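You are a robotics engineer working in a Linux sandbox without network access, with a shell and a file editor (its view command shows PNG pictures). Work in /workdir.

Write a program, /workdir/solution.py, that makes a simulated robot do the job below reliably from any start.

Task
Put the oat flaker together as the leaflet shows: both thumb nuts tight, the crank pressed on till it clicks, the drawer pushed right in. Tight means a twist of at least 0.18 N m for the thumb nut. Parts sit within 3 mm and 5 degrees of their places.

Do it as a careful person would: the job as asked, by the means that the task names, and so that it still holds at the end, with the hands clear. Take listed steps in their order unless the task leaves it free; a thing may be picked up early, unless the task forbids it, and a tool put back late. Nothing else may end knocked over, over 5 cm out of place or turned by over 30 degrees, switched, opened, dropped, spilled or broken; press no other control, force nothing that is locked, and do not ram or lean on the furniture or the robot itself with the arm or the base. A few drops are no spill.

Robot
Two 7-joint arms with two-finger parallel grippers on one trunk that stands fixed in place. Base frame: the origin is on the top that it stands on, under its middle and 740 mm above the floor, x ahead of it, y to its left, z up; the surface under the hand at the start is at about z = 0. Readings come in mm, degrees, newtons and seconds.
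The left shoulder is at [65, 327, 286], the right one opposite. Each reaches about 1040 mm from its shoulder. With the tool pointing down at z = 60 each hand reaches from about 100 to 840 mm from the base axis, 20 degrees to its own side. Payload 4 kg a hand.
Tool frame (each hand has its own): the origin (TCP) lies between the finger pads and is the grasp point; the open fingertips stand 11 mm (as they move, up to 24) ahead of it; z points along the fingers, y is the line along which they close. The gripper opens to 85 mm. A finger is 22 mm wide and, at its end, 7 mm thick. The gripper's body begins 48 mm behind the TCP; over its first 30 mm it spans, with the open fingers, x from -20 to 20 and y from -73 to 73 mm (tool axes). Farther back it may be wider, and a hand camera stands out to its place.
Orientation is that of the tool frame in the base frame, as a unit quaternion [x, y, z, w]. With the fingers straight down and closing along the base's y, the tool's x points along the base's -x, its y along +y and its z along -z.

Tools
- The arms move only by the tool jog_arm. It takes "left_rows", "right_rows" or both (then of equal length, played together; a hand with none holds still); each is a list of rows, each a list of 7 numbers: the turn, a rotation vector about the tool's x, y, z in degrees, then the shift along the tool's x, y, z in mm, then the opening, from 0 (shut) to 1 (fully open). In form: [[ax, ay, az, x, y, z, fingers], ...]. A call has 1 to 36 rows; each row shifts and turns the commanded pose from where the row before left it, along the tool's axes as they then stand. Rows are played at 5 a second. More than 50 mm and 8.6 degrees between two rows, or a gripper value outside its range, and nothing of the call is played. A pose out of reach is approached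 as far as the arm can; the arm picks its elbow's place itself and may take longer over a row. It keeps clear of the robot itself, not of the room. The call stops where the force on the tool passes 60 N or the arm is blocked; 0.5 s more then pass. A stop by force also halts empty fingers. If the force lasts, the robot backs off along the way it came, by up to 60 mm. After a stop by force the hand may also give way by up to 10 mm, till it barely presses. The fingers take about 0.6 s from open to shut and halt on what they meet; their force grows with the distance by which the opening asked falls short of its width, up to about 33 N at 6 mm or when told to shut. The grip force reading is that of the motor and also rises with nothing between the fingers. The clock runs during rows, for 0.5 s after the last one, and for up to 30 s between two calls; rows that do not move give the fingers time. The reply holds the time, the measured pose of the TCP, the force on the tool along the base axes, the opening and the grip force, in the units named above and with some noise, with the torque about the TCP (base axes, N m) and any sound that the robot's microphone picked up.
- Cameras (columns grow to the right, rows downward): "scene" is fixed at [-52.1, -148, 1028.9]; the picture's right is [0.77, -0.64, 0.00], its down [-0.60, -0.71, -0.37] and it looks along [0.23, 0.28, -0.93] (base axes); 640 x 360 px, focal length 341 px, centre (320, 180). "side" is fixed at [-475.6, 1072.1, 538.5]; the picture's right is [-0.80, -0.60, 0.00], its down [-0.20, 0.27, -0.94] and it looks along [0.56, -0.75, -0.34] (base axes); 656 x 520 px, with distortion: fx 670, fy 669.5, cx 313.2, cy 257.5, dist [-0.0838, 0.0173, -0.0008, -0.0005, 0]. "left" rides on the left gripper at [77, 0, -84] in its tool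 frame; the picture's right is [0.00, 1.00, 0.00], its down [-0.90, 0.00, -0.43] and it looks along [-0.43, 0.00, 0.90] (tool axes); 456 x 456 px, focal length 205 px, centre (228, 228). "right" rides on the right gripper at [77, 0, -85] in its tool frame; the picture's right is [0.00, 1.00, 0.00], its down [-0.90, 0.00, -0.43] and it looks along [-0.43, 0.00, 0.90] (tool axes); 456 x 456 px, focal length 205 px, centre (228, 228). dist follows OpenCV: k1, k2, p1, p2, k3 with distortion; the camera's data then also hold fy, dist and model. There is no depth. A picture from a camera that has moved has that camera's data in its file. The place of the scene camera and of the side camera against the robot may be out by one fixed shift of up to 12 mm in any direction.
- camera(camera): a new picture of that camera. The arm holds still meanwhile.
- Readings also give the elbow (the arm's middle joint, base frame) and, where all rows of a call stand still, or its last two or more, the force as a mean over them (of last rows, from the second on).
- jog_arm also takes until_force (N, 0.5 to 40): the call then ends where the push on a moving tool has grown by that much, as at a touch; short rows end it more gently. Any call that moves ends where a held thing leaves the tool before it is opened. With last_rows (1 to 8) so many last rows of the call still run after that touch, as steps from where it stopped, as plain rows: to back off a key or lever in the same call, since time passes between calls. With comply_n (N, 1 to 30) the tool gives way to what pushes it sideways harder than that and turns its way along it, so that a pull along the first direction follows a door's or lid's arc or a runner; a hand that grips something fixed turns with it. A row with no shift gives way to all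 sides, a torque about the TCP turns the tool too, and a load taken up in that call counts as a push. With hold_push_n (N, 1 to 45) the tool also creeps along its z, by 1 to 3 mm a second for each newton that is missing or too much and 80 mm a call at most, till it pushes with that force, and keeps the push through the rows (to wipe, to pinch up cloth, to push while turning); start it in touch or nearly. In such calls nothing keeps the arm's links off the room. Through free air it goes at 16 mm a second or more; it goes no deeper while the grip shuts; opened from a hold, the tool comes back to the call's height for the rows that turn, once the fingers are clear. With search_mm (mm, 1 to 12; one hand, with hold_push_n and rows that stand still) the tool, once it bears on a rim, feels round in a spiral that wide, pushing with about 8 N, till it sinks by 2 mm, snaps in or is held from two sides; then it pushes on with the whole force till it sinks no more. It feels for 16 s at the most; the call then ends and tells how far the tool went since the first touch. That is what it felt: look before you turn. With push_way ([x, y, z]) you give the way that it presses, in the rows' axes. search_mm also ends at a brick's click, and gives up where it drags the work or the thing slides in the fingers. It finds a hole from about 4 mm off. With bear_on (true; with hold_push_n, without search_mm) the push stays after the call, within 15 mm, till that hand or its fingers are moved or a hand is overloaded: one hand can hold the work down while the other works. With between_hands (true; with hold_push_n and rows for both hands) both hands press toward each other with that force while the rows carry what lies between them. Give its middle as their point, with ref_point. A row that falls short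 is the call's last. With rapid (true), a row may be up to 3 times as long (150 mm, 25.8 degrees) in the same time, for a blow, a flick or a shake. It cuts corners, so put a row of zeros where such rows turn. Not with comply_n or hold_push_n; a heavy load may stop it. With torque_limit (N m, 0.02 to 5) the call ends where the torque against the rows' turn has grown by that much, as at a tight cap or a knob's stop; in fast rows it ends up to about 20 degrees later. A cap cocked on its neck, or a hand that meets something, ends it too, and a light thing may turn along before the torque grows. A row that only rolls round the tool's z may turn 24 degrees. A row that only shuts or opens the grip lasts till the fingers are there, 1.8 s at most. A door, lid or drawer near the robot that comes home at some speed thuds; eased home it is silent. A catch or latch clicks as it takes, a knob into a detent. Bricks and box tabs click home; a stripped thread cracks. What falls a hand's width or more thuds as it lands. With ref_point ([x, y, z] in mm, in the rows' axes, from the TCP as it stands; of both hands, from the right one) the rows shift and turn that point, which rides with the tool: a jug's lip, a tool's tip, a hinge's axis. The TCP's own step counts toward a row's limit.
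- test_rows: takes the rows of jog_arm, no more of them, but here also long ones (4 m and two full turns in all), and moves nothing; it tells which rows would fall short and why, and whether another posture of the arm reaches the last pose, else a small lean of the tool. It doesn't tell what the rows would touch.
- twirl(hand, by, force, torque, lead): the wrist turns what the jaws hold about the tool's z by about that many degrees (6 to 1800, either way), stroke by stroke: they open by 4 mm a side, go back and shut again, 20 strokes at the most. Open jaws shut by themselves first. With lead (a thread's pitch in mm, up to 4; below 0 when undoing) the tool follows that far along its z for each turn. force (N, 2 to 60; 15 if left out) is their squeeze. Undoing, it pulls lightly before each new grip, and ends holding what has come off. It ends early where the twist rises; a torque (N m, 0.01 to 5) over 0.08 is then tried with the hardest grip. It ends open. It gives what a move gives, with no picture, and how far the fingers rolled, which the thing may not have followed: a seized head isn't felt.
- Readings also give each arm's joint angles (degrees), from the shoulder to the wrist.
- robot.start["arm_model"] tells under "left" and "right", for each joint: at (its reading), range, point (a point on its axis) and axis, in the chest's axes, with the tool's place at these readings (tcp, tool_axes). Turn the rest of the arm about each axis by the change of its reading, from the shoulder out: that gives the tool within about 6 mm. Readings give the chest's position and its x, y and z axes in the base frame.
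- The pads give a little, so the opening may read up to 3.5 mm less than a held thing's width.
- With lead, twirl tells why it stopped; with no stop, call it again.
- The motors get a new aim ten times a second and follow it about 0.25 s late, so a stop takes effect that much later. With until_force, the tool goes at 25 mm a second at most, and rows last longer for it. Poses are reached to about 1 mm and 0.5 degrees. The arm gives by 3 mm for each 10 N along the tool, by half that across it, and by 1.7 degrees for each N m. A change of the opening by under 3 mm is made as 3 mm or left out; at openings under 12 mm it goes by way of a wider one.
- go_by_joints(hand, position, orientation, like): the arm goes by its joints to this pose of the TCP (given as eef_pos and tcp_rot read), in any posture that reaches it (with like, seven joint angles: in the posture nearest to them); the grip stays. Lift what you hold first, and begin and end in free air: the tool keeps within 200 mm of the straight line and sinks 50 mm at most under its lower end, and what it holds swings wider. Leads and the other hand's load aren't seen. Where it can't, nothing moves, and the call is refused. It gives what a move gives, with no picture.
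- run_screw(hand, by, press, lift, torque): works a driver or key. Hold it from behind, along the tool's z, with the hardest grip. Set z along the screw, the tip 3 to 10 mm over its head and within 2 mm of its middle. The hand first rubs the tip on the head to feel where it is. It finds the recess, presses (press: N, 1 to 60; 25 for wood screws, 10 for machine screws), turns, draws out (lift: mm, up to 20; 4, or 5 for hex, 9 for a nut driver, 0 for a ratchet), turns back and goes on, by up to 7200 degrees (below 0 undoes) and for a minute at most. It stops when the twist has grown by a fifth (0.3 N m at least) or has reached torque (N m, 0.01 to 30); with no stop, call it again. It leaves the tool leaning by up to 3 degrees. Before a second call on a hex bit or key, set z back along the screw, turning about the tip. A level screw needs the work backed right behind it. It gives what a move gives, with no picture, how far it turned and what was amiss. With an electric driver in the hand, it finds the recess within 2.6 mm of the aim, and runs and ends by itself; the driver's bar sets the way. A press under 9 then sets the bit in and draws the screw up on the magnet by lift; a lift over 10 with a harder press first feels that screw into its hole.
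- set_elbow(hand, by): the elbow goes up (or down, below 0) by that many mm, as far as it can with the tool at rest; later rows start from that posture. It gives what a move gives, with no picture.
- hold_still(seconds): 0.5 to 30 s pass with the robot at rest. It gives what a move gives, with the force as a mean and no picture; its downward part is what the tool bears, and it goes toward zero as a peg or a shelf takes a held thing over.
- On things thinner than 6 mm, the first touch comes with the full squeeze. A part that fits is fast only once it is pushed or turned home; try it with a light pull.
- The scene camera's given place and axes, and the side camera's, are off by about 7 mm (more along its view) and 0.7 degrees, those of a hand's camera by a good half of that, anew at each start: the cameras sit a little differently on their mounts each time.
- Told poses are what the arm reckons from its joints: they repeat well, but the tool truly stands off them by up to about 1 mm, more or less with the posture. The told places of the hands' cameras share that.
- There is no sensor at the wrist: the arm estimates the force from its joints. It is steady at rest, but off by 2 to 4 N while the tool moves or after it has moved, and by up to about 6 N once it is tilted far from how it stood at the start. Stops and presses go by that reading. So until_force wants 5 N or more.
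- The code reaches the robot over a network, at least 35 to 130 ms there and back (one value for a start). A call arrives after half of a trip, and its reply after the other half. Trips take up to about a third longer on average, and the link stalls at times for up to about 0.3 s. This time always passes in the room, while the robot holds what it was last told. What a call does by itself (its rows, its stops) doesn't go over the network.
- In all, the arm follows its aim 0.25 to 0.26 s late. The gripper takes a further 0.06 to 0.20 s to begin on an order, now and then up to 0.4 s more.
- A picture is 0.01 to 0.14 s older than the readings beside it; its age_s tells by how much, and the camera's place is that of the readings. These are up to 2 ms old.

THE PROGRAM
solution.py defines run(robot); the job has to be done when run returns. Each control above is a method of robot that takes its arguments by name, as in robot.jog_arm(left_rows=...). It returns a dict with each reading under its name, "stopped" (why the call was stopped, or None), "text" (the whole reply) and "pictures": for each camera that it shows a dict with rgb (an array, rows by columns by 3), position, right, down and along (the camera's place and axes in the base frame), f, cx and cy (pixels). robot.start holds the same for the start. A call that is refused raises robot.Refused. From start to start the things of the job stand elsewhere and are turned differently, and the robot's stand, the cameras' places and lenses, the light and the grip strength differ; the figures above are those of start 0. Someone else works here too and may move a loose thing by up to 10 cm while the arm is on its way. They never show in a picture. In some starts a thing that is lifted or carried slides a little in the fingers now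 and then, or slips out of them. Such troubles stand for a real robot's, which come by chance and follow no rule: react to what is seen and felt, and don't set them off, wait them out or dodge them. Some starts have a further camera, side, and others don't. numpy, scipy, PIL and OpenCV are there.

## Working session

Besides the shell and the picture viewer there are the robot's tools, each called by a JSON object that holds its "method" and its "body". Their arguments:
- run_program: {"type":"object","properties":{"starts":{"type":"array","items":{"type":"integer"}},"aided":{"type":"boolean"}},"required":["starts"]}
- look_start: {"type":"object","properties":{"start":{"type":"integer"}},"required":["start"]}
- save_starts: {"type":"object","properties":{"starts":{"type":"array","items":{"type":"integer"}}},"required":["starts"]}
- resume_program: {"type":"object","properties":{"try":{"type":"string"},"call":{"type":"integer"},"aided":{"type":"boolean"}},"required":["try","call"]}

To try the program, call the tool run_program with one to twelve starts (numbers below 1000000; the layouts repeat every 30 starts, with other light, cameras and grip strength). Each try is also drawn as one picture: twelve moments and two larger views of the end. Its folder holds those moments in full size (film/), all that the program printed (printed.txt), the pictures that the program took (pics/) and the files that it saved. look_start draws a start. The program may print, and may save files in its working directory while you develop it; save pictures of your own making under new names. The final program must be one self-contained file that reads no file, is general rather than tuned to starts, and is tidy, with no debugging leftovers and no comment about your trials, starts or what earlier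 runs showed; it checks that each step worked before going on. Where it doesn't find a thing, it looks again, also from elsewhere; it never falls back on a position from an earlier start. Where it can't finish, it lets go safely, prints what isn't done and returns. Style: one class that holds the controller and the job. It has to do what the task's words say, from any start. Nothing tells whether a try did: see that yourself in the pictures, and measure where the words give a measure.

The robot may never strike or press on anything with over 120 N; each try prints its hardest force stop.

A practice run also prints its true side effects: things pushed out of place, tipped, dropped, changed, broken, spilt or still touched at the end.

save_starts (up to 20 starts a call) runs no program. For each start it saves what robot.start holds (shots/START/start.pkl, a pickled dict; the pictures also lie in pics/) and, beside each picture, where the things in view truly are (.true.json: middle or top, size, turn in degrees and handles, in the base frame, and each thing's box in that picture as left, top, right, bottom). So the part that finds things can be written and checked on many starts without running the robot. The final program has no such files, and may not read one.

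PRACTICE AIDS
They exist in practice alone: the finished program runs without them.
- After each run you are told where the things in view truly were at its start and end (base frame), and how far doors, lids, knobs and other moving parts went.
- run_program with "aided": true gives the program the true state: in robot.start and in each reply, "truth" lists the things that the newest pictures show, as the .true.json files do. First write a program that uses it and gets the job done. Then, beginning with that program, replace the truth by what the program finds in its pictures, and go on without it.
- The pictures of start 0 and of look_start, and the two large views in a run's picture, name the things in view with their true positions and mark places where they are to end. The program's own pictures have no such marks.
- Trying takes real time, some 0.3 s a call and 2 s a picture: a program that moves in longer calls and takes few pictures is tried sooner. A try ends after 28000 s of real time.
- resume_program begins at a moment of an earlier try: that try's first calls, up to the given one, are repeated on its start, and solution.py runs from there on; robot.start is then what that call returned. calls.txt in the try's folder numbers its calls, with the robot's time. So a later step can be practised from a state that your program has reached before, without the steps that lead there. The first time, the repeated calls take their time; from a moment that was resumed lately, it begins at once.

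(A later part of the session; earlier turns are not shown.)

```bash
cd /workdir && cat src/a_geo.py src/b_parts.py
```

```text
"""Puts the oat flaker together: rollers, bearing blocks, cover, nuts, hopper, crank, drawer.

Lengths are in mm and angles in degrees.  A pose is a 4 x 4 matrix in the base frame.
"""
import itertools
from types import SimpleNamespace as Rec

import cv2
import numpy as np
from numpy.linalg import inv
from scipy.spatial import ConvexHull
from scipy.spatial.transform import Rotation

X, Y, Z = np.eye(3)


# ---------------------------------------------------------------- poses

def unit(v):
    return v / (np.linalg.norm(v, axis=-1, keepdims=True) + 1e-12)


def turn(axis, angle):
    return cv2.Rodrigues(np.radians(angle) * np.asarray(axis, float))[0]


def pose(p=(0, 0, 0), R=None):
    T = np.eye(4)
    T[:3, 3] = p
    if R is not None:
        T[:3, :3] = R
    return T


def spin(axis, angle):
    return pose(R=turn(axis, angle))


def place(T, points):
    return np.asarray(points, float) @ T[:3, :3].T + T[:3, 3]


def shifted(T, by):
    return pose(T[:3, 3] + by, T[:3, :3])


def rotvec(R):
    return Rotation.from_matrix(R).as_rotvec(degrees=True)


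def gap(A, B):
    """Shift and turn (base axes) that take pose A to pose B."""
    return np.r_[B[:3, 3] - A[:3, 3], rotvec(B[:3, :3] @ A[:3, :3].T)]


def nudged(T, step):
    return pose(T[:3, 3] + step[:3], turn(step[3:6], 1) @ T[:3, :3])


def apart(A, B):
    step = gap(A, B)
    return np.linalg.norm(step[:3]), np.linalg.norm(step[3:])


def between(A, B, step, twist):
    """Poses on the straight way from A to B, at most so many mm and degrees apart."""
    move = gap(A, B)
    count = int(max(np.linalg.norm(move[:3]) / step, np.linalg.norm(move[3:]) / twist)) + 1
    return [nudged(A, move * (i + 1) / count) for i in range(count)]


def sweep(A, B, swing):
    """Poses from A to B, both included, turning about the upright the way round nearest to swing."""
    whole = B[:3, :3] @ A[:3, :3].T
    yaw = np.degrees(np.arctan2(whole[1, 0] - whole[0, 1], whole[0, 0] + whole[1, 1]))
    yaw += 360 * round((swing - yaw) / 360)
    move = gap(A, pose(B[:3, 3], turn(Z, -yaw) @ B[:3, :3]))
    count = int(max(np.linalg.norm(move[:3]) / 24, (abs(yaw) + np.linalg.norm(move[3:])) / 8)) + 1
    return [nudged(nudged(A, move * t), np.r_[0, 0, 0, 0, 0, yaw * t]) for t in np.linspace(0, 1, count + 1)]


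def raised(T, height):
    return shifted(T, (height - T[2, 3]) * Z)


def heading(v):
    return np.degrees(np.arctan2(v[1], v[0]))


def angle_between(a, b):
    return np.degrees(np.arccos(np.clip(unit(a) @ unit(b), -1, 1)))


# ---------------------------------------------------------------- shapes

def box(xs, ys, zs):
    return np.array(list(itertools.product(xs, ys, zs)), float)


def prism(xs, outline_yz):
    return np.array([(x, y, z) for x in xs for y, z in outline_yz], float)


def circle(centre, axis, radius, count):
    """Points and tangents of a circle."""
    a = unit(np.cross(axis, (0.0, 1.0, 0.001)))
    b = np.cross(axis, a)
    t = np.linspace(0, 2 * np.pi, count, endpoint=False)[:, None]
    return centre + radius * (np.cos(t) * a + np.sin(t) * b), np.cos(t) * b - np.sin(t) * a


def faces(corners):
    planes = ConvexHull(corners).equations
    return planes[np.sort(np.unique(planes.round(2) + 0.0, axis=0, return_index=True)[1])]


def convex_set(solids):
    planes = [faces(s) for s in solids]
    return Rec(planes=np.vstack(planes).astype(np.float32),
               first=np.cumsum([0] + [len(p) for p in planes[:-1]]))


def clearance(body, points):
    """About how far each point lies outside a set of convex solids; below 0 is inside."""
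    side = points.astype(np.float32) @ body.planes[:, :3].T + body.planes[:, 3]
    return np.maximum.reduceat(side, body.first, axis=-1).min(-1)


def hidden(body, points, eye, shrink=0.05):
    """Which points a set of convex solids hides from the eye."""
    normals, offsets = body.planes[:, :3].T, body.planes[:, 3] + np.float32(shrink)
    near = points.astype(np.float32) @ normals + offsets
    fall = near - (eye.astype(np.float32) @ normals + offsets)
    t = near / np.where(abs(fall) < 1e-6, np.float32(1e-6), fall)
    enter = np.maximum.reduceat(np.where(fall > -1e-6, t, 0), body.first, axis=1)
    leave = np.minimum.reduceat(np.where(fall > -1e-6, 1, t), body.first, axis=1)
    return (np.maximum(enter, 0) < np.minimum(leave, 1)).any(1)


def shape(solids=(), turned=(), holes=(), unseen=(), step=2.5):
    """A part made of convex solids and turned bodies (origin, axis, [(along, radius), ...]).

    holes are rims (centre, axis, radius); unseen solids hide things but give no edges.
    """
    points, tangents, cones = [], [], []
    for corners in solids:
        planes = faces(corners)
        on = abs(corners @ planes[:, :3].T + planes[:, 3]) < 0.02
        for i, j in itertools.combinations(range(len(corners)), 2):
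            if (on[i] & on[j]).sum() >= 2:
                run = corners[j] - corners[i]
                count = int(np.linalg.norm(run) / step + 0.63) or 1
                points.append(corners[i] + (np.arange(count)[:, None] + 0.5) / count * run)
                tangents.append(np.tile(unit(run), (count, 1)))
    drums, bends = [], []
    rims = list(holes)
    for origin, axis, profile in turned:
        slopes = unit(np.diff([(profile[0][0], 0), *profile, (profile[-1][0], 0)], axis=0))
        for (s, r), before, after in zip(profile, slopes, slopes[1:]):
            centre = np.add(origin, s * axis)
            if before @ after < 0.62:
                rims.append((centre, axis, r))
            else:
                p, t = circle(centre, axis, r, int(6.3 * r / step))
                bends.append((p, t, *(along * unit(p - centre) - out * axis for along, out in (before, after))))
        for (s0, r0), (s1, r1) in zip(profile, profile[1:]):
            if abs(s1 - s0) > 0.2:
                ends = np.add(origin, s0 * axis), np.add(origin, s1 * axis)
                cones.append((ends[0], ends[1], r0, r1))
                drums.append(np.vstack([circle(ends[0], axis, r0, 16)[0],
                                        circle(ends[1], axis, r1, 16)[0]]))
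    body = convex_set([*solids, *drums, *unseen])
    if points:
        p, t = np.vstack(points), np.vstack(tangents)
        a = unit(np.cross(t, (0.31, 0.53, 0.79)))
        w = np.linspace(0, 2 * np.pi, 24, endpoint=False)[:, None, None]
        around = p + 0.3 * (np.cos(w) * a + np.sin(w) * np.cross(t, a))
        filled = (clearance(body, around) < 0).sum(0)
        crease = (abs(filled - 12) > 1) & (filled < 23)
        points, tangents = [p[crease]], [t[crease]]
    for centre, axis, radius in rims:
        p, t = circle(np.asarray(centre, float), axis, radius, max(14, int(6.3 * radius / step)))
        points.append(p)
        tangents.append(t)
    points, corners = np.vstack(points), np.vstack([*solids, *drums, *unseen])
    middle = (corners.min(0) + corners.max(0)) / 2
    inner = np.vstack([middle + k * (points - middle) for k in (0.6, 0.9)])
    return Rec(body=body, points=points, tangents=np.vstack(tangents), cones=cones, bends=bends, step=step,
               corners=corners, middle=middle, inner=inner[clearance(body, inner) < 0])


def outline(form, eye):
    """The points and tangents of the edges and contours seen from the eye (part's frame)."""
    points, tangents = [form.points], [form.tangents]
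    for p, t, one_side, other_side in form.bends:
        contour = ((eye - p) * one_side).sum(1) * ((eye - p) * other_side).sum(1) < 0
        points.append(p[contour])
        tangents.append(t[contour])
    for a, b, r0, r1 in form.cones:
        length = np.linalg.norm(b - a)
        axis = (b - a) / length
        along = (eye - a) @ axis
        out = eye - a - along * axis
        cosine = (r0 + (r1 - r0) * along / length) / (np.linalg.norm(out) + 1e-9)
        count = int(length / form.step + 0.13)
        if abs(cosine) < 0.97 and count:
            for side in (-1, 1):
                way = cosine * unit(out) + side * np.sqrt(1 - cosine ** 2) * np.cross(axis, unit(out))
                run = b + r1 * way - a - r0 * way
                points.append(a + r0 * way + (np.arange(count)[:, None] + 0.5) / count * run)
                tangents.append(np.tile(unit(run), (count, 1)))
    points, tangents = np.vstack(points), np.vstack(tangents)
    seen = ~hidden(form.body, points, eye)
    return points[seen], tangents[seen]


# ---------------------------------------------------------------- the things of the job
# The flaker's own frame stands on the table midway between the studs: x points to the crank's
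# side, y to the back.  Each part is modelled the way round that it is fitted.

CHEEK_TOP, AXLE_HEIGHT, SLOT_Y, STUD_X, STUD_TOP, BASE_TOP = 122.0, 100.0, 18.5, 42.0, 155.0, 14.0
BOARD_TOP, HUB_LENGTH = 8.0, 21.25
CRANK_END = [(58.8, 3.5), (58.8, 7), (61.7, 7), (61.7, 3.5), (77.2, 3.5)]
KNOB = ((0, -47.5, 27.5), -Y, [(0, 3.5), (10, 3.5), (10, 8.8), (19.7, 8.8)])


def frame_shape():
    front = [(-45, 14), (-22.7, 14), (-22.7, 118.7), (-24.7, 122), (-37, 122), (-45, 114)]
    back = [(51, 14), (22.7, 14), (22.7, 118.7), (24.7, 122), (39, 122), (51, 110)]
    closed = [(51, 14), (51, 110), (39, 122)]
    solids = [prism((-57, -51), closed + [(-37, 122), (-45, 114), (-45, 14)]),
              prism((51, 57), closed + [(-14.3, 122), (-14.3, 14)]),
              box((-33, 33), (45, 51), (14, 74))]
    for inner, outer, through in ((-33, -51, -51), (33, 51, 57)):
        solids += [prism((inner, through), front), prism((inner, outer), back),
                   box((inner, outer), (-14.3, 14.3), (14, 122)),
                   box((inner, through), (-22.7, -14.3), (14, 96.3)),
                   box((inner, outer), (14.3, 22.7), (14, 96.3))]
    studs = [((x, 0, 0), Z, [(CHEEK_TOP, 4), (STUD_TOP, 4)]) for x in (-STUD_X, STUD_X)]
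    return shape(solids, studs, unseen=[box((-75, 75), (-100, 60), (0, BASE_TOP))])


def roller_shape(right_end):
    profile = [(-49.3, 3.5), (-30.5, 3.5), (-30.5, 18), (30.5, 18), (30.5, 3.5)] + right_end
    return shape(turned=[((0, 0, 0), X, profile)], step=2)


def drawer_shape():
    solids = [box((-31, 31), (-47.5, 47.5), (0, 4))]
    for s in (-1, 1):
        solids += [box((26 * s, 31 * s), (-47.5, 47.5), (0, 46)), box((-31, 31), (42.5 * s, 47.5 * s), (0, 46))]
    return shape(solids, [KNOB])


def board_shape():
    solids = [box((-110, 110), (-100, 100), (0, BOARD_TOP - 0.6))]
    for s in (-1, 1):
        solids += [box((104 * s, 110 * s), (-100, 100), (0, BOARD_TOP)), box((-110, 110), (94 * s, 100 * s), (0, BOARD_TOP))]
    return shape(solids, step=8)


SHAPES = {
    "leaflet": shape([prism((-210, 210), [(-96, 0), (-95, 0), (48, 264), (47, 264)])], step=10,
                     unseen=[prism((-190, 190), [(-82, 24), (-60, 24), (56, 236), (34, 236)]),
                             prism((-208, 208), [(-94, 0), (-40, 0), (-40, 98)]),
                             prism((-30, 30), [(-82, 0), (96, 0), (34, 236)])]),
    "rough frame": shape([box((-75, 75), (-100, 60), (0, BASE_TOP - 1)), box((-33, 33), (45, 51), (BASE_TOP, 74))]
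                         + [prism((33 * s, 57 * s), [(-45, 14), (-45, 114), (-37, 122), (39, 122), (51, 110), (51, 14)])
                            for s in (-1, 1)], step=5),
    "board": board_shape(),
    "frame": frame_shape(),
    "short roller": roller_shape([(49.3, 3.5)]),
    "long roller": roller_shape(CRANK_END),
    "block": shape([box((-9, 9), (-34, 34), (0, 12)), box((-7, 7), (14.7, 22.3), (-17.5, 0)),
                    box((-7, 7), (-22.3, -14.7), (-17.5, 0))],
                   holes=[((0, 0, z), Z, 4.4) for z in (0, 12)], step=1.7),
    "cover": shape([box((-57, 57), (-26, 26), (0, 6))],
                   holes=[((x, 0, z), Z, r) for x, r in ((-STUD_X, 4.4), (0, 13.2), (STUD_X, 4.4)) for z in (0, 6)],
                   step=2),
    "nut": shape(turned=[((0, 0, 0), Z, [(0, 8), (5.2, 8), (5.2, 13.6), (16.8, 13.4)])],
                 holes=[((0, 0, z), Z, 3.9) for z in (0, 16.8)], step=1.2),
    "hopper": shape(turned=[((0, 0, 0), Z, [(0, 12), (7.4, 12), (7.4, 18.9), (11.4, 18.9), (11.4, 16.2),
                                            (47.5, 28.6), (77.7, 29.05)])],
                    holes=[((0, 0, 77.7), Z, 27.05)], step=2),
    "crank": shape([box((17.25, HUB_LENGTH), (-6.1, 6.1), (-65.7, 0))],
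                   [((0, 0, 0), X, [(0, 10.85), (HUB_LENGTH, 10.85)]),
                    ((0, 0, -60), X, [(21.6, 7), (28.3, 10.95), (60, 10.95), (64.65, 7)])],
                   holes=[((0, 0, 0), X, 4.3)], step=1.5),
    "drawer": drawer_shape(),
}

# The small details that tell a part from its look-alikes, or one of its ends from the other.
MARKS = {
    "long roller": shape(turned=[((0, 0, 0), X, CRANK_END)], step=1.5),
    "nut": shape(turned=[((0, 0, 0), Z, [(16.5, 3.9), (16.8, 3.9)])], step=1.2),
    "drawer": shape(turned=[KNOB], step=1.5),
}
END_FOR_END = {"long roller": spin(Z, 180), "nut": shifted(spin(X, 180), 22 * Z), "drawer": spin(Z, 180)}


def rest(axis=X, angle=0, period=360, rank=0):
    """A way to lie on a level top.  It looks the same after period degrees about the upright,
    and rank tells how often the part has to be turned over before it can be fitted."""
    return Rec(pose=spin(axis, angle), period=period, rank=rank)


RESTS = {
    "leaflet": [rest()], "board": [rest(period=180)], "rough frame": [rest()],
    "short roller": [rest(period=180)], "long roller": [rest()], "cover": [rest(period=180)],
    "block": [rest(period=180), rest(Y, 90, rank=1), rest(X, 90, rank=1), rest(X, 12, rank=1),
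              rest(Y, 180, 180, rank=2)],
    "nut": [rest(period=1), rest(X, 90, rank=1), rest(X, 40, rank=1), rest(X, 180, 1, rank=2)],
    "hopper": [rest(period=1), rest(X, 76, rank=1), rest(X, 90, rank=1), rest(X, 180, 1, rank=2)],
    "crank": [rest(X, 90), rest(X, -90)],
    "drawer": [rest(), rest(X, -90, rank=1), rest(Y, 90, rank=2), rest(Y, -90, rank=2), rest(X, 180, rank=2)],
}


def corners(kind, T):
    return place(T, SHAPES[kind].corners)


def middle(kind, T):
    return place(T, SHAPES[kind].middle)


def radius(kind):
    return np.linalg.norm(SHAPES[kind].corners - SHAPES[kind].middle, axis=1).max()


def lie_of(thing):
    """The way of lying that is nearest to a thing's pose."""
    def slant(up):
        return (np.hypot(*up[:2]), up[2]) if thing.kind in ("nut", "hopper") else (abs(up[0]), abs(up[1]), up[2])

    if thing.kind in ("nut", "hopper", "block"):
        return max(RESTS[thing.kind], key=lambda lie: np.dot(slant(lie.pose[2, :3]), slant(thing.pose[2, :3])))
    return max(RESTS[thing.kind], key=lambda lie: lie.pose[2, :3] @ thing.pose[2, :3])


def resting(kind, lie, spot, yaw):
    """The pose of a part that lies in a given way with its middle over a spot on a level top."""
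    T = spin(Z, yaw) @ lie.pose
    return shifted(T, spot - np.r_[middle(kind, T)[:2], corners(kind, T)[:, 2].min()])


# ---------------------------------------------------------------- the robot's own shape

HANDS = ("left", "right")
FULL_OPENING = 85.3


def fingertip(opening):
    """How far the fingertips stand ahead of the TCP."""
    return np.sqrt(57.15 ** 2 - (min(opening, 85.0) / 2 - 5) ** 2) - 32.5


def gripper_solids(opening):
    """Pads, knuckles and links of both fingers, then palm, body, wrist and camera (tool frame)."""
    half, tip = opening / 2, fingertip(opening)
    solids = []
    for s in (-1, 1):
        for width, corners in (
                (11, [(half, tip), (half + 7, tip), (half + 9.5, tip - 20), (half + 12, tip - 38), (half, tip - 38)]),
                (14, [(half + 1, tip - 38), (half + 16, tip - 34), (half + 31, tip - 48), (half + 1, tip - 52)]),
                (20, [(half + 2, tip - 46), (half + 31, tip - 46), (half / 2.5 + 56, -70), (8, -84), (5, -70)])):
            solids.append(prism((-width, width), [(s * y, z) for y, z in corners]))
    return solids + [box((-20, 20), (-38, 38), (-80, -48)), box((-38, 38), (-42, 42), (-145, -72)),
                     box((-48, 75), (-48, 48), (-200, -145)), box((38, 100), (-24, 24), (-118, -74))]


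def skin(solids, spacing):
    """Points all over the solids' edges and face diagonals."""
    points = []
    for corners in solids:
        for a, b in itertools.combinations(corners, 2):
            points.append(np.linspace(a, b, int(np.linalg.norm(b - a) / spacing) + 2))
    points = np.vstack(points)
    return points[np.unique((points / (0.5 * spacing)).round(), axis=0, return_index=True)[1]]


UPPER_ARM, FOREARM, WRIST_TO_TCP = 420.8, 314.3, 309.5
SWIVELS = np.radians(np.arange(-75, 76, 7.5))
TRUNK = [((0, 0, 0), (0, 0, 150), 55), ((-30, 0, 170), (-330, 0, 950), 35)]


def zyz(R):
    """Both sets of z-y-z angles of each of several rotations."""
    first = np.arctan2(R[:, 1, 2], R[:, 0, 2])
    bend = np.arccos(np.clip(R[:, 2, 2], -1, 1))
    last = np.arctan2(R[:, 2, 1], -R[:, 2, 0])
    both = np.stack([np.c_[first, bend, last], np.c_[first + np.pi, -bend, last + np.pi]])
    return (np.degrees(both) + 180) % 360 - 180


def postures(arm, T):
    """Joint angles and elbow places that reach a tool pose, and the wrist's place."""
    wrist = T[:3, 3] - WRIST_TO_TCP * T[:3, 2]
    span = np.linalg.norm(wrist - arm.shoulder)
    if not 245 < span < UPPER_ARM + FOREARM - 12:
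        return np.zeros((0, 7)), np.zeros((0, 3)), wrist
    line = (wrist - arm.shoulder) / span
    aside = unit(np.cross(Z, line))
    along = (span ** 2 + UPPER_ARM ** 2 - FOREARM ** 2) / (2 * span)
    out = np.cos(SWIVELS)[:, None] * np.cross(line, aside) + np.sin(SWIVELS)[:, None] * aside
    elbows = arm.shoulder + along * line + np.sqrt(UPPER_ARM ** 2 - along ** 2) * out
    upper, lower = unit(elbows - arm.shoulder), unit(wrist - elbows)
    hinge = unit(np.cross(upper, lower))
    shoulder = zyz(np.stack([np.cross(hinge, upper), hinge, upper], axis=2))
    hand = zyz(np.stack([np.cross(hinge, lower), hinge, lower], axis=1) @ (T[:3, :3] * (-1, -1, 1)))
    bend = np.full((len(SWIVELS), 1), angle_between(upper[0], lower[0]))
    joints = np.vstack([np.hstack([s, bend, h]) for s in shoulder for h in hand])
    return joints * arm.signs, np.tile(elbows, (4, 1)), wrist


def line_distance(points, a, b):
    a, run = np.asarray(a, float), np.subtract(b, a)
    t = np.clip((points - a) @ run / (run @ run), 0, 1)
    return np.linalg.norm(points - a - t[..., None] * run, axis=-1)


# ---------------------------------------------------------------- ways to hold the parts

ROLLERS = ("short roller", "long roller")
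LEANS = (0, -10, 10, -20, 20, -30, 30, -36, 36, -45, 45, -54, 54, -60, 60)


def pinches(kind, T):
    """Where a part can be pinched: (middle, closing axis, width, depth for the fingertips, cost).

    Returns those that serve for fitting it, and those that only serve for moving it about.
    """
    up = T[2, :3]

    def round_about(axis, middle, width, depth, cost=0.0, rolls=(0, -12, 12, -24, 24)):
        if abs(axis @ up) > 0.8:
            first = unit(np.cross(axis, (0.0, 1.0, 0.001)))
            return [(middle, turn(axis, a) @ first, width, depth, cost) for a in range(0, 180, 15)]
        return [(middle, turn(axis, a) @ unit(np.cross(axis, up)), width, depth, cost + (a / 20) ** 2) for a in rolls]

    if kind in ROLLERS:
        return round_about(X, (0, 0, 0), 36, 8 if kind == "short roller" else 5), [(11 * up, X, 61, 5.5, 2)]
    if kind == "block":
        return ([((0, 0, 6), X, 18, 5, 0), ((0, 0, 6), Y, 68, 4.5, 1.5)],
                [((0, 0, 6), Z, 12, 7, 1.5)] + [((0, y, 6), X, 18, 5, 3) for y in (-24, 24)])
    if kind == "cover":
        return [((x, 0, 3), Y, 52, depth, cost) for x, depth, cost in ((0, 8, 0), (0, 1.8, 2), (-24, 6, 2), (24, 6, 2))], []
    if kind == "nut":
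        return round_about(Z, (0, 0, 11), 28, 6 if up[2] > -0.5 else 4.2), [((0, 0, 8.4), Z, 17, 6, 1)]
    if kind == "hopper":
        return round_about(Z, (0, 0, 63), 58, 12), round_about(Z, (0, 0, 9.4), 38, 8, 3) if abs(up[2]) < 0.5 else []
    if kind == "crank":
        return [((19.25, 0, -25.5), X, 4, 7.5, 0)], round_about(X, (40, 0, -60), 22, 6, 1)
    if kind == "frame":
        return [], [((x, 0, 105), X, 24, 13, 0) for x in (-45, 45)]
    return [((0, -30, 32), X, 62, 10, 0)], [((0, 20, 23), X, 62, 3, 3), ((28 * np.sign(up[0]), 0, 23), Z, 46, 18, 1)]


def grasps(kind, T, for_fitting=True):
    """Tool poses that take a part lying at T, at various leans."""
    firm, makeshift = pinches(kind, T)
    for middle, closing, width, depth, cost in firm if for_fitting else firm + makeshift:
        closing = T[:3, :3] @ closing
        if abs(closing[2]) > 0.45:
            continue
        down = unit(closing * closing[2] - Z)
        for y, lean in itertools.product((closing, -closing), LEANS):
            ahead = np.cross(y, down) * (1 if lean >= 0 else -1)
            c, s = np.cos(np.radians(lean)), np.sin(np.radians(abs(lean)))
            z = c * down + s * ahead
            tips = place(T, middle) + depth * down + 11 * ((c - c * c + s * s) * ahead - s * down)
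            tool = pose(tips - fingertip(width) * z, np.c_[np.cross(y, z), y, z])
            hub_out_of_sight = for_fitting and kind == "crank" and tool[:3, 0] @ T[:3, 2] < 0
            yield Rec(tool=tool, width=width, lean=lean, opening=None,
                      cost=cost + (lean / (24 if lean < 0 else 16)) ** 2 + 8 * hub_out_of_sight)


# ---------------------------------------------------------------- where the parts go

def seat(name, kind, at, depth, way=-Z, short=0.0, room=0.8, feel=0.0, hands=HANDS):
    """A part's place in the frame, which it enters along way over so many mm.

    short: how far before its place it is let go; room: the least that the hand needs there;
    feel: how widely to feel for the hole if it does not go in; hands: those that may fit it.
    """
    return Rec(name=name, kind=kind, pose=pose(at), depth=depth, way=way, short=short, room=room, feel=feel,
               hands=hands)


SEATS = [
    seat("short roller", "short roller", (0, SLOT_Y, AXLE_HEIGHT), 26),
    seat("long roller", "long roller", (0, -SLOT_Y, AXLE_HEIGHT), 26, short=16),
    seat("left block", "block", (-STUD_X, 0, CHEEK_TOP), 33, feel=2),
    seat("right block", "block", (STUD_X, 0, CHEEK_TOP), 33, feel=2),
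    seat("cover", "cover", (0, 0, 134), 21, feel=2),
    seat("left nut", "nut", (-STUD_X, 0, 140), 16, short=7.5, feel=2),
    seat("right nut", "nut", (STUD_X, 0, 140), 16, short=7.5, feel=2),
    seat("hopper", "hopper", (0, 0, 132.6), 7.4, feel=3),
    seat("crank", "crank", (62, -SLOT_Y, AXLE_HEIGHT), 17, way=-X, room=4.5, feel=3, hands=("right",)),
    seat("drawer", "drawer", (0, -2.5, BASE_TOP), 90, way=Y, short=52),
]


def variants(kind):
    """The turns of a part on its seat that are just as good, each with a cost."""
    if kind == "short roller":
        return [(spin(X, a) @ spin(Z, b), 0) for a in range(0, 360, 12) for b in (0, 180)]
    if kind == "long roller":
        return [(spin(X, a), 0) for a in range(0, 360, 12)]
    if kind == "block":
        return [(spin(Z, b), 0) for b in (0, 180)]
    if kind == "cover":
        return [(flip @ spin(Z, b), 0) for b in (0, 180) for flip in (np.eye(4), shifted(spin(X, 180), 6 * Z))]
    if kind in ("nut", "hopper"):
        return [(spin(Z, b), 0) for b in range(0, 360, 30)]
    if kind == "crank":
        return [(spin(X, a), -3.5) for a in range(-160, 161, 5)]
    return [(pose(2 * Z), 0)]
```

```bash
cd /workdir && cat src/f_job.py; cat tail_common.py tail_dev.py tail_final.py
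```

```text
# ---------------------------------------------------------------- the controller and the job

class Trouble(Exception):
    """A step did not work out."""


POINTING_DOWN = np.diag([-1.0, 1.0, -1.0])
CAMERA_PLACE, CAMERA_LEAN = (77, 0, -84), 25.5
SURVEY = [(220, 270, 480, 0, 60), (220, 400, 400, 20, 25), (480, 100, 400, 90, 25), (400, 300, 400, 150, 25),
          (220, 130, 400, 190, 25), (340, 440, 400, 270, 25)]
REACH_LOW, REACH_HIGH = (-60, -600), (740, 660)
BOARDS = ("one board", "other board")
KINDS = {seat.name: seat.kind for seat in SEATS} | dict.fromkeys(BOARDS, "board")
SEARCH_ORDER = (*BOARDS, "drawer", "hopper", "cover", "long roller", "short roller", "crank",
                "left block", "right block", "left nut", "right nut")
FLOORS = {"board": (0,), "cover": (0, 8, 18), "short roller": (0, 9), "long roller": (0, 9)}
FRAME_FLOORS = (BASE_TOP, 82, 106, 118, 122, 134, 140)
PITCH, NUT_TORQUE = 1.25, 0.3
FRAME_LIFT = 12
TOLERANCE = 2.5
MOST_GOES = 10
JOINT_ROOM = np.array([168, 120, 168, 143, 168, 112, 168])


class FlakerAssembly:
    def __init__(self, robot):
        self.robot = robot
        self.reading = robot.start
        self.things = {}
        self.arms = {hand: self.make_arm(hand) for hand in HANDS}
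        self.skins = {}
        self.fitted = []  # the parts that have entered their seats,
        self.home = set()  # those seen to be fully home,
        self.secured = set()  # and those that a tight nut holds
        self.usual_scores = {}
        self.colours = {}
        self.failed_poses = []
        self.setbacks = 0
        self.clicked = False
        self.hand = "left"

    def make_arm(self, hand):
        model = self.robot.start["arm_model"][hand]
        sign = np.sign(model["axis"][0][2])
        chest = np.array(self.robot.start["chest position"])
        return Rec(hand=hand, side=1 if hand == "left" else -1, shoulder=chest + model["point"][0] * (X + Y),
                   signs=np.array([sign, 1, -sign, 1, -sign, 1, -sign]), aim=self.tool(hand),
                   opening=FULL_OPENING, mount=np.eye(4), held=None, parked=False)

    # ------------------------------------------------------------ readings and plain moves

    def tool(self, hand):
        return pose(self.reading[hand + "_eef_pos"], Rotation.from_quat(self.reading[hand + "_tcp_rot"]).as_matrix())

    def joints(self, hand):
        return np.array(self.reading[hand + "_joint angles"])

    def width(self, hand):
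        return self.reading[hand + "_grip_width"]

    def force(self, hand):
        return np.array(self.reading[hand + "_force"])

    def other(self, hand):
        return HANDS[hand == "left"]

    def call(self, control, **arguments):
        try:
            self.reading = getattr(self.robot, control)(**arguments)
        except self.robot.Refused as refusal:
            raise Trouble(str(refusal)) from refusal
        heard = [line for line in self.reading["text"].splitlines() if line.startswith("heard")]
        self.clicked |= any("snap" in line or "click" in line for line in heard)
        if heard: print("  sound", heard, self.reading.get("heard"))  # DEV
        return self.reading["stopped"]

    def rows(self, hand, path):
        """The rows that lead the commanded pose along a path."""
        arm = self.arms[hand]
        steps = [inv(a) @ b for a, b in zip([arm.aim] + path, path)]
        fingers = float(np.clip(arm.opening / FULL_OPENING, 0, 1))
        return [[*rotvec(s[:3, :3]).tolist(), *s[:3, 3].tolist(), fingers] for s in steps]

    def follow(self, hand, path, **options):
        """Plays a path of poses; returns why it was stopped, if it was."""
        arm = self.arms[hand]
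        arm.parked = False
        for first in range(0, len(path), 36):
            piece = path[first:first + 36]
            stopped = self.call("jog_arm", **{hand + "_rows": self.rows(hand, piece)}, **options)
            here = self.tool(hand)
            if stopped and "on the row's line" in stopped:
                passed = [T for a, b in zip([arm.aim] + piece, piece) for T in between(a, b, 0.25, 0.25)]
                arm.aim = min(passed, key=lambda T: sum(apart(T, here)))
            else:
                arm.aim = piece[-1]
            shift, twist = apart(arm.aim, here)
            if shift > 2.5 or twist > 1.5 or "hold_push_n" in options:
                arm.aim = here
            elif not options:
                arm.aim = nudged(arm.aim, 0.15 * gap(arm.aim, here))
            self.check_grip(hand)
            if stopped and "left the tool" in stopped:
                return self.follow(hand, path[first + int(np.argmin([sum(apart(T, here)) for T in piece])):], **options)
            if stopped:
                return stopped
        return None

    def check_grip(self, hand):
        """Keeps track of a held part, and tells if it is gone."""
        arm = self.arms[hand]
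        if arm.held:
            name = arm.held.name
            self.things[name].pose = self.tool(hand) @ arm.held.grip
            if "left the tool" in (self.reading["stopped"] or "") or self.width(hand) < 0.5 * arm.held.width:
                arm.held = None
                raise Trouble(f"the {name} slipped out of the fingers")

    def glide(self, hand, goal, step=30.0, **options):
        """Moves in a straight line."""
        return self.follow(hand, between(self.arms[hand].aim, goal, step, min(8.0, step)), **options)

    def set_fingers(self, hand, opening):
        self.arms[hand].opening = min(opening, FULL_OPENING)
        self.follow(hand, [self.arms[hand].aim] * 3)

    def reaches(self, hand, path):
        rows = self.rows(hand, path[::-1][::len(path) // 36 + 1][::-1])
        answer = self.robot.test_rows(**{hand + "_rows": rows})["text"]
        if "fall short" in answer: print("  reach", hand, path[-1][:3, 3], path[-1][:3, 2], len(rows), answer)  # DEV
        return "fall short" not in answer

    # ------------------------------------------------------------ room to move

    def posture(self, hand, T):
        """The easiest joint angles for a tool pose and their cost, or None."""
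        arm = self.arms[hand]
        joints, elbows, wrist = postures(arm, T)
        if not len(joints) or (abs(wrist[1]) > 620 and wrist[2] < 260):
            return None
        cost = (np.maximum(abs(joints) - (JOINT_ROOM - (40, 30, 40, 12, 40, 20, 40)), 0)
                / (25, 20, 25, 8, 25, 15, 25)) ** 2
        cost = cost.sum(1) + (np.tile(SWIVELS, 4) / 0.6) ** 2 + (joints[:, 2] / 110) ** 2 + (joints[:, 4] / 110) ** 2
        cost += (np.maximum(55 - joints[:, 3], 0) / 12) ** 2 + (max(40 - wrist[0], 0) / 80) ** 2
        cost[(abs(joints) > JOINT_ROOM).any(1)] = np.inf
        t = np.linspace(0, 1, 6)[:, None, None]
        hand_points = np.vstack([np.linspace(wrist, T[:3, 3] - 50 * T[:3, 2], 6), place(T, (50, 0, -95))])
        links = np.concatenate([elbows + t * (wrist - elbows), np.repeat(hand_points[:, None], len(elbows), 1)])
        idle = self.arms[self.other(hand)].shoulder
        posts = TRUNK + [(a.shoulder * (X + Y), a.shoulder, 55) for a in self.arms.values()] + [(idle, idle + UPPER_ARM * Z, 82)]
        spare = np.min([line_distance(links, a, b).min(0) - width for a, b, width in posts], 0) - 57
        cost += np.where(spare > 0, (np.maximum(25 - spare, 0) / 12) ** 2, np.inf)
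        best = np.argmin(cost)
        return Rec(joints=joints[best], cost=cost[best]) if np.isfinite(cost[best]) else None

    def hand_points(self, opening):
        key = int(round(opening))
        if key not in self.skins:
            solids = gripper_solids(key)
            wrist = np.vstack([circle(-z * Z, Z, 48, 12)[0] for z in range(200, 360, 20)])
            self.skins[key] = np.vstack([skin(solids[:6], 7), skin(solids[6:], 16), wrist])
        return self.skins[key]

    def room(self, points, ignore=(), extra=()):
        """The least distance of some points from the table and the known things."""
        points = points.reshape(-1, 3)
        least = points[:, 2].min()
        for thing in [t for name, t in self.things.items() if name not in ignore] + list(extra):
            form = SHAPES[thing.kind]
            local = place(inv(thing.pose), points)
            near = ((local > form.corners.min(0) - 25) & (local < form.corners.max(0) + 25)).all(1)
            if near.any():
                least = min(least, clearance(form.body, local[near]).min())
        for arm in self.arms.values():
            least = min(least, line_distance(points, arm.shoulder * (X + Y), arm.shoulder).min() - 60)
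        return min(least, 25.0)

    def hand_room(self, poses, opening, ignore=(), extra=()):
        points = self.hand_points(opening)
        return self.room(np.array([place(T, points) for T in poses]), ignore, extra)

    def rise_over_loose_things(self, points, ignore):
        """How far some points must rise to pass over the loose things, even ones that were shifted unseen."""
        rise = 40 - points[:, 2].min()
        for name in {seat.name for seat in SEATS} & set(self.things) - set(self.fitted) - set(ignore):
            corners = place(self.things[name].pose, SHAPES[self.things[name].kind].corners)
            near = np.linalg.norm((points - corners.mean(0))[:, :2], axis=1) < 130
            if near.any():
                rise = max(rise, corners[:, 2].max() + 10 - points[near, 2].min())
        return rise

    def route(self, hand, start, goal, swing=0.0):
        """A path to the goal that keeps as low over the things as is safe, or None."""
        arm = self.arms[hand]
        points, ignore = self.hand_points(self.width(hand)), ()
        if arm.held:
            ignore = (arm.held.name,)
            points = np.vstack([points, place(arm.held.grip, SHAPES[self.things[arm.held.name].kind].points[::3])])
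        ends = [(T, self.room(place(T, points), ignore)) for T in (start, goal)]
        line, heights = sweep(start, goal, swing), []
        for T in line:
            need = min(16, *(room - 1.5 + 0.3 * np.linalg.norm((T - end)[:2, 3]) for end, room in ends))
            lowest = min(start[2, 3], goal[2, 3]) if arm.held else T[2, 3]
            if len(line) > 3:
                lowest = max(lowest, T[2, 3] + self.rise_over_loose_things(place(T, points), ignore))
            clear = (h for h in np.arange(lowest, max(lowest + 60, 420), 12)
                     if self.room(place(raised(T, h), points), ignore) >= need and self.posture(hand, raised(T, h)))
            heights.append(next(clear, None))
            if heights[-1] is None:
                return None
        if any(h > T[2, 3] + 1 for h, T in zip(heights, line)) or arm.held:
            heights = np.r_[heights[0], heights, heights[-1]]
            heights = np.max([heights[:-2], heights[1:-1], heights[2:]], 0)
            heights[0], heights[-1] = max(heights[0], start[2, 3]), max(heights[-1], goal[2, 3])
            heights = np.minimum(np.maximum.accumulate(heights), np.maximum.accumulate(heights[::-1])[::-1])
        stops = [start] + [raised(T, h) for T, h in zip(line, heights)] + [goal]
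        return [T for a, b in zip(stops, stops[1:]) if sum(apart(a, b)) > 0.01 for T in between(a, b, 32, 8.3)] or [goal]

    def travel(self, hand, goal):
        """Brings the hand to a pose in free air."""
        arm = self.arms[hand]
        plan = self.posture(hand, goal)
        if plan is None:
            raise Trouble("a pose is out of reach")
        change = (plan.joints - self.joints(hand)) * arm.signs
        if arm.held or abs(change[[0, 2, 4]]).max() < 110:
            path = self.route(hand, arm.aim, goal, change[::2] @ (1, 1, -1, -1))
            if path and self.reaches(hand, path):
                self.arrive(hand, path)
                if arm.held or abs(plan.joints - self.joints(hand)).max() < 75:
                    return
        if arm.held: print("  gbj held", hand, self.joints(hand), plan.joints)  # DEV
        self.go_by_joints(hand, goal)

    def arrive(self, hand, path):
        stopped = self.follow(hand, path)
        if stopped:
            raise Trouble(stopped)
        shift, twist = apart(self.tool(hand), path[-1])
        if shift > 6 or twist > 3:
            raise Trouble(f"the {hand} hand fell short of a pose")

    def go_by_joints(self, hand, goal):
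        """Rises, changes the arm's posture high over the table, and comes down to the goal."""
        arm = self.arms[hand]
        if arm.aim[2, 3] < 330:
            self.glide(hand, shifted(arm.aim, (340 - arm.aim[2, 3]) * Z))
        reason = "there is no way to a pose"
        into_the_open = unit(np.subtract((400, 150 * arm.side, goal[2, 3]), goal[:3, 3]))
        upright = turn(unit(np.cross(goal[:3, 2], -Z)), angle_between(goal[:3, 2], -Z)) @ goal[:3, :3]
        for R, back, height in itertools.product((goal[:3, :3], upright), (0, 100, 200), (380, 330)):
            above = pose(raised(goal, max(height, goal[2, 3]))[:3, 3] + back * into_the_open, R)
            plan = self.posture(hand, above)
            path = plan and self.route(hand, above, goal)
            if not path:
                continue
            try:
                stopped = self.call("go_by_joints", hand=hand, position=above[:3, 3].tolist(), like=plan.joints.tolist(),
                                    orientation=Rotation.from_matrix(R).as_quat().tolist())
            except Trouble as refusal:
                reason = str(refusal)
                print("  refused", reason)  # DEV
                continue
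            arm.parked = False
            arm.aim = self.tool(hand) if stopped else above
            self.check_grip(hand)
            if stopped:
                raise Trouble(stopped)
            if not self.reaches(hand, path):
                raise Trouble("the way down is out of reach")
            return self.arrive(hand, path)
        raise Trouble(reason)

    def park(self, hand):
        arm = self.arms[hand]
        if not arm.parked:
            self.travel(hand, pose((280, 580 * arm.side, 400), turn(Z, 110 * arm.side) @ POINTING_DOWN))
            arm.parked = True

    def use(self, hand):
        """Makes a hand the working one and gets the other out of its way."""
        self.hand = hand
        self.park(self.other(hand))
        return self.arms[hand]

    def open_wide(self, hand):
        if self.arms[hand].opening < FULL_OPENING and not self.arms[hand].held:
            self.set_fingers(hand, FULL_OPENING)



import pickle,traceback
np.set_printoptions(precision=2,suppress=True,linewidth=200)
KIND={'oat flaker frame':'frame','bearing block':'block','roller cover':'cover','oat hopper':'hopper','oat drawer':'drawer','thumb nut':'nut','flaker crank':'crank','oat flaker leaflet':'leaflet','hopper board':'board','roller board':'board'}
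def from_truth(truth):
    out={}
    for t in truth:
        n=t['name']
        if 'size' not in t: continue
        T=pose(t['centre'],turn(Z,t['yaw']))
        k=KIND.get(n,n)
        if k not in SHAPES: continue
        if k=='frame': T=T@pose((0,20,-78))
        if k=='short roller': T=T@spin(Z,-90)
        if k=='long roller': T=T@spin(Z,-90)@pose((-14.3,0,0))
        if k=='block': T=T@(spin(Y,180) if t['tilt']>170 else np.eye(4))@pose((0,0,2.7))
        if k=='cover': T=T@pose((0,0,-3))
        if k=='hopper': T=T@pose((0,0,-39))
        if k=='nut': T=T@pose((0,0,-8.7))
        if k=='drawer': T=T@pose((0,10,-23))
        if k=='crank': T=T@spin(Z,5)@pose((-34.5,-29,0))@spin(X,90)
        if k in('leaflet','board'): T[2,3]=0
        name=n if k=='board' else k
        if k in('block','nut'): name=('left ' if 'left '+k not in out else 'right ')+k
        out[name]=Rec(kind=k,pose=T)
    return out
CENTRE={'frame':(0,-20,78),'long roller':(14.5,0,0),'block':(0,0,-3),'cover':(0,0,3),'hopper':(0,0,39),'nut':(0,0,8.7),'drawer':(0,-10,23),'crank':(33,0,-30)}
def instrument(j,dump=True):
    robot=j.robot;cam=robot.camera;last={}
    def camera(**k):
        r=cam(**k);new=r.get('truth') or []
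        old=[t for t in last.get('truth') or [] if 'centre' in t and not any(t['name']==n['name'] and (t['name'] not in('thumb nut','bearing block') or np.linalg.norm(np.subtract(t['centre'],n['centre']))<3) for n in new if 'centre' in n)]
        old=[t for t in old if sum(n['name']==t['name'] for n in new)<2]
        last['truth']=new+old;return r
    robot.camera=camera
    snap=j.snap;cnt=[0]
    def s2(hand,**k):
        v=snap(hand,**k);cnt[0]+=1
        if dump: pickle.dump(dict(view=vars(v)|dict(image=v.image.astype(np.uint8)),things={n:vars(t) for n,t in j.things.items()},hand=hand,held=j.arms[hand].held and vars(j.arms[hand].held),truth=last['truth'],clock=j.reading['clock'],fitted=list(j.fitted),mounts={h:a.mount for h,a in j.arms.items()},opening={h:a.opening for h,a in j.arms.items()}),open(f'v{cnt[0]:03d}.pkl','wb'))
        return v
    j.snap=s2
    def error(k,T):
        c=place(T,CENTRE.get(k,(0,0,0)))
        ts=[t for t in last.get('truth') or [] if KIND.get(t['name'],t['name'])==k and 'centre' in t]
        if not ts: return f'[v{cnt[0]}]'
        t=min(ts,key=lambda t:np.linalg.norm(c-t['centre']))
        return f"[v{cnt[0]}] err {(c-t['centre']).round(1)} tilt {angle_between(T[:3,0 if k in ROLLERS+('crank',) else 2],Z):.1f}/{t['tilt']}"
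    def probe():
        s2('right');F=inv(j.things['frame'].pose)
        print('PROBE',[(place(F,t['centre']).round(1).tolist(),t['tilt']) for t in last['truth'] if t['name']=='flaker crank'])
    j.probe=probe
    j.error=error;j.last=last;j.cnt=cnt
def restore(robot):
    import base64
    d=pickle.loads(base64.b64decode(STATE));j=FlakerAssembly(robot);j.things={n:Rec(**t) for n,t in d['things'].items()};j.fitted=d['fitted']
    for h,a in j.arms.items(): a.mount=d['mounts'][h];a.opening=d.get('opening',{}).get(h,j.width(h))
    if d['held']: j.arms[d['hand']].held=Rec(**d['held']);j.arms[d['hand']].opening=0
    instrument(j);j.last['truth']=robot.start.get('truth');return j
def run(robot):
    import builtins,time
    j=FlakerAssembly(robot);instrument(j);pr=builtins.print;log=open('log.txt','w');t0=time.time()
    def p(*a,**k):
        s=' '.join(map(str,a));log.write(s+'\n');log.flush()
        if s[0].isupper() or s[:3].strip().isupper() and s[2:6].isupper(): pr(f"[{j.reading['clock']:.0f}s v{j.cnt[0]}]",s[:200])
    builtins.print=p
    try: j.run()
    finally: builtins.print=pr;print('real',round(time.time()-t0),'cpu',round(time.process_time()))
def run(robot):
    FlakerAssembly(robot).run()
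```

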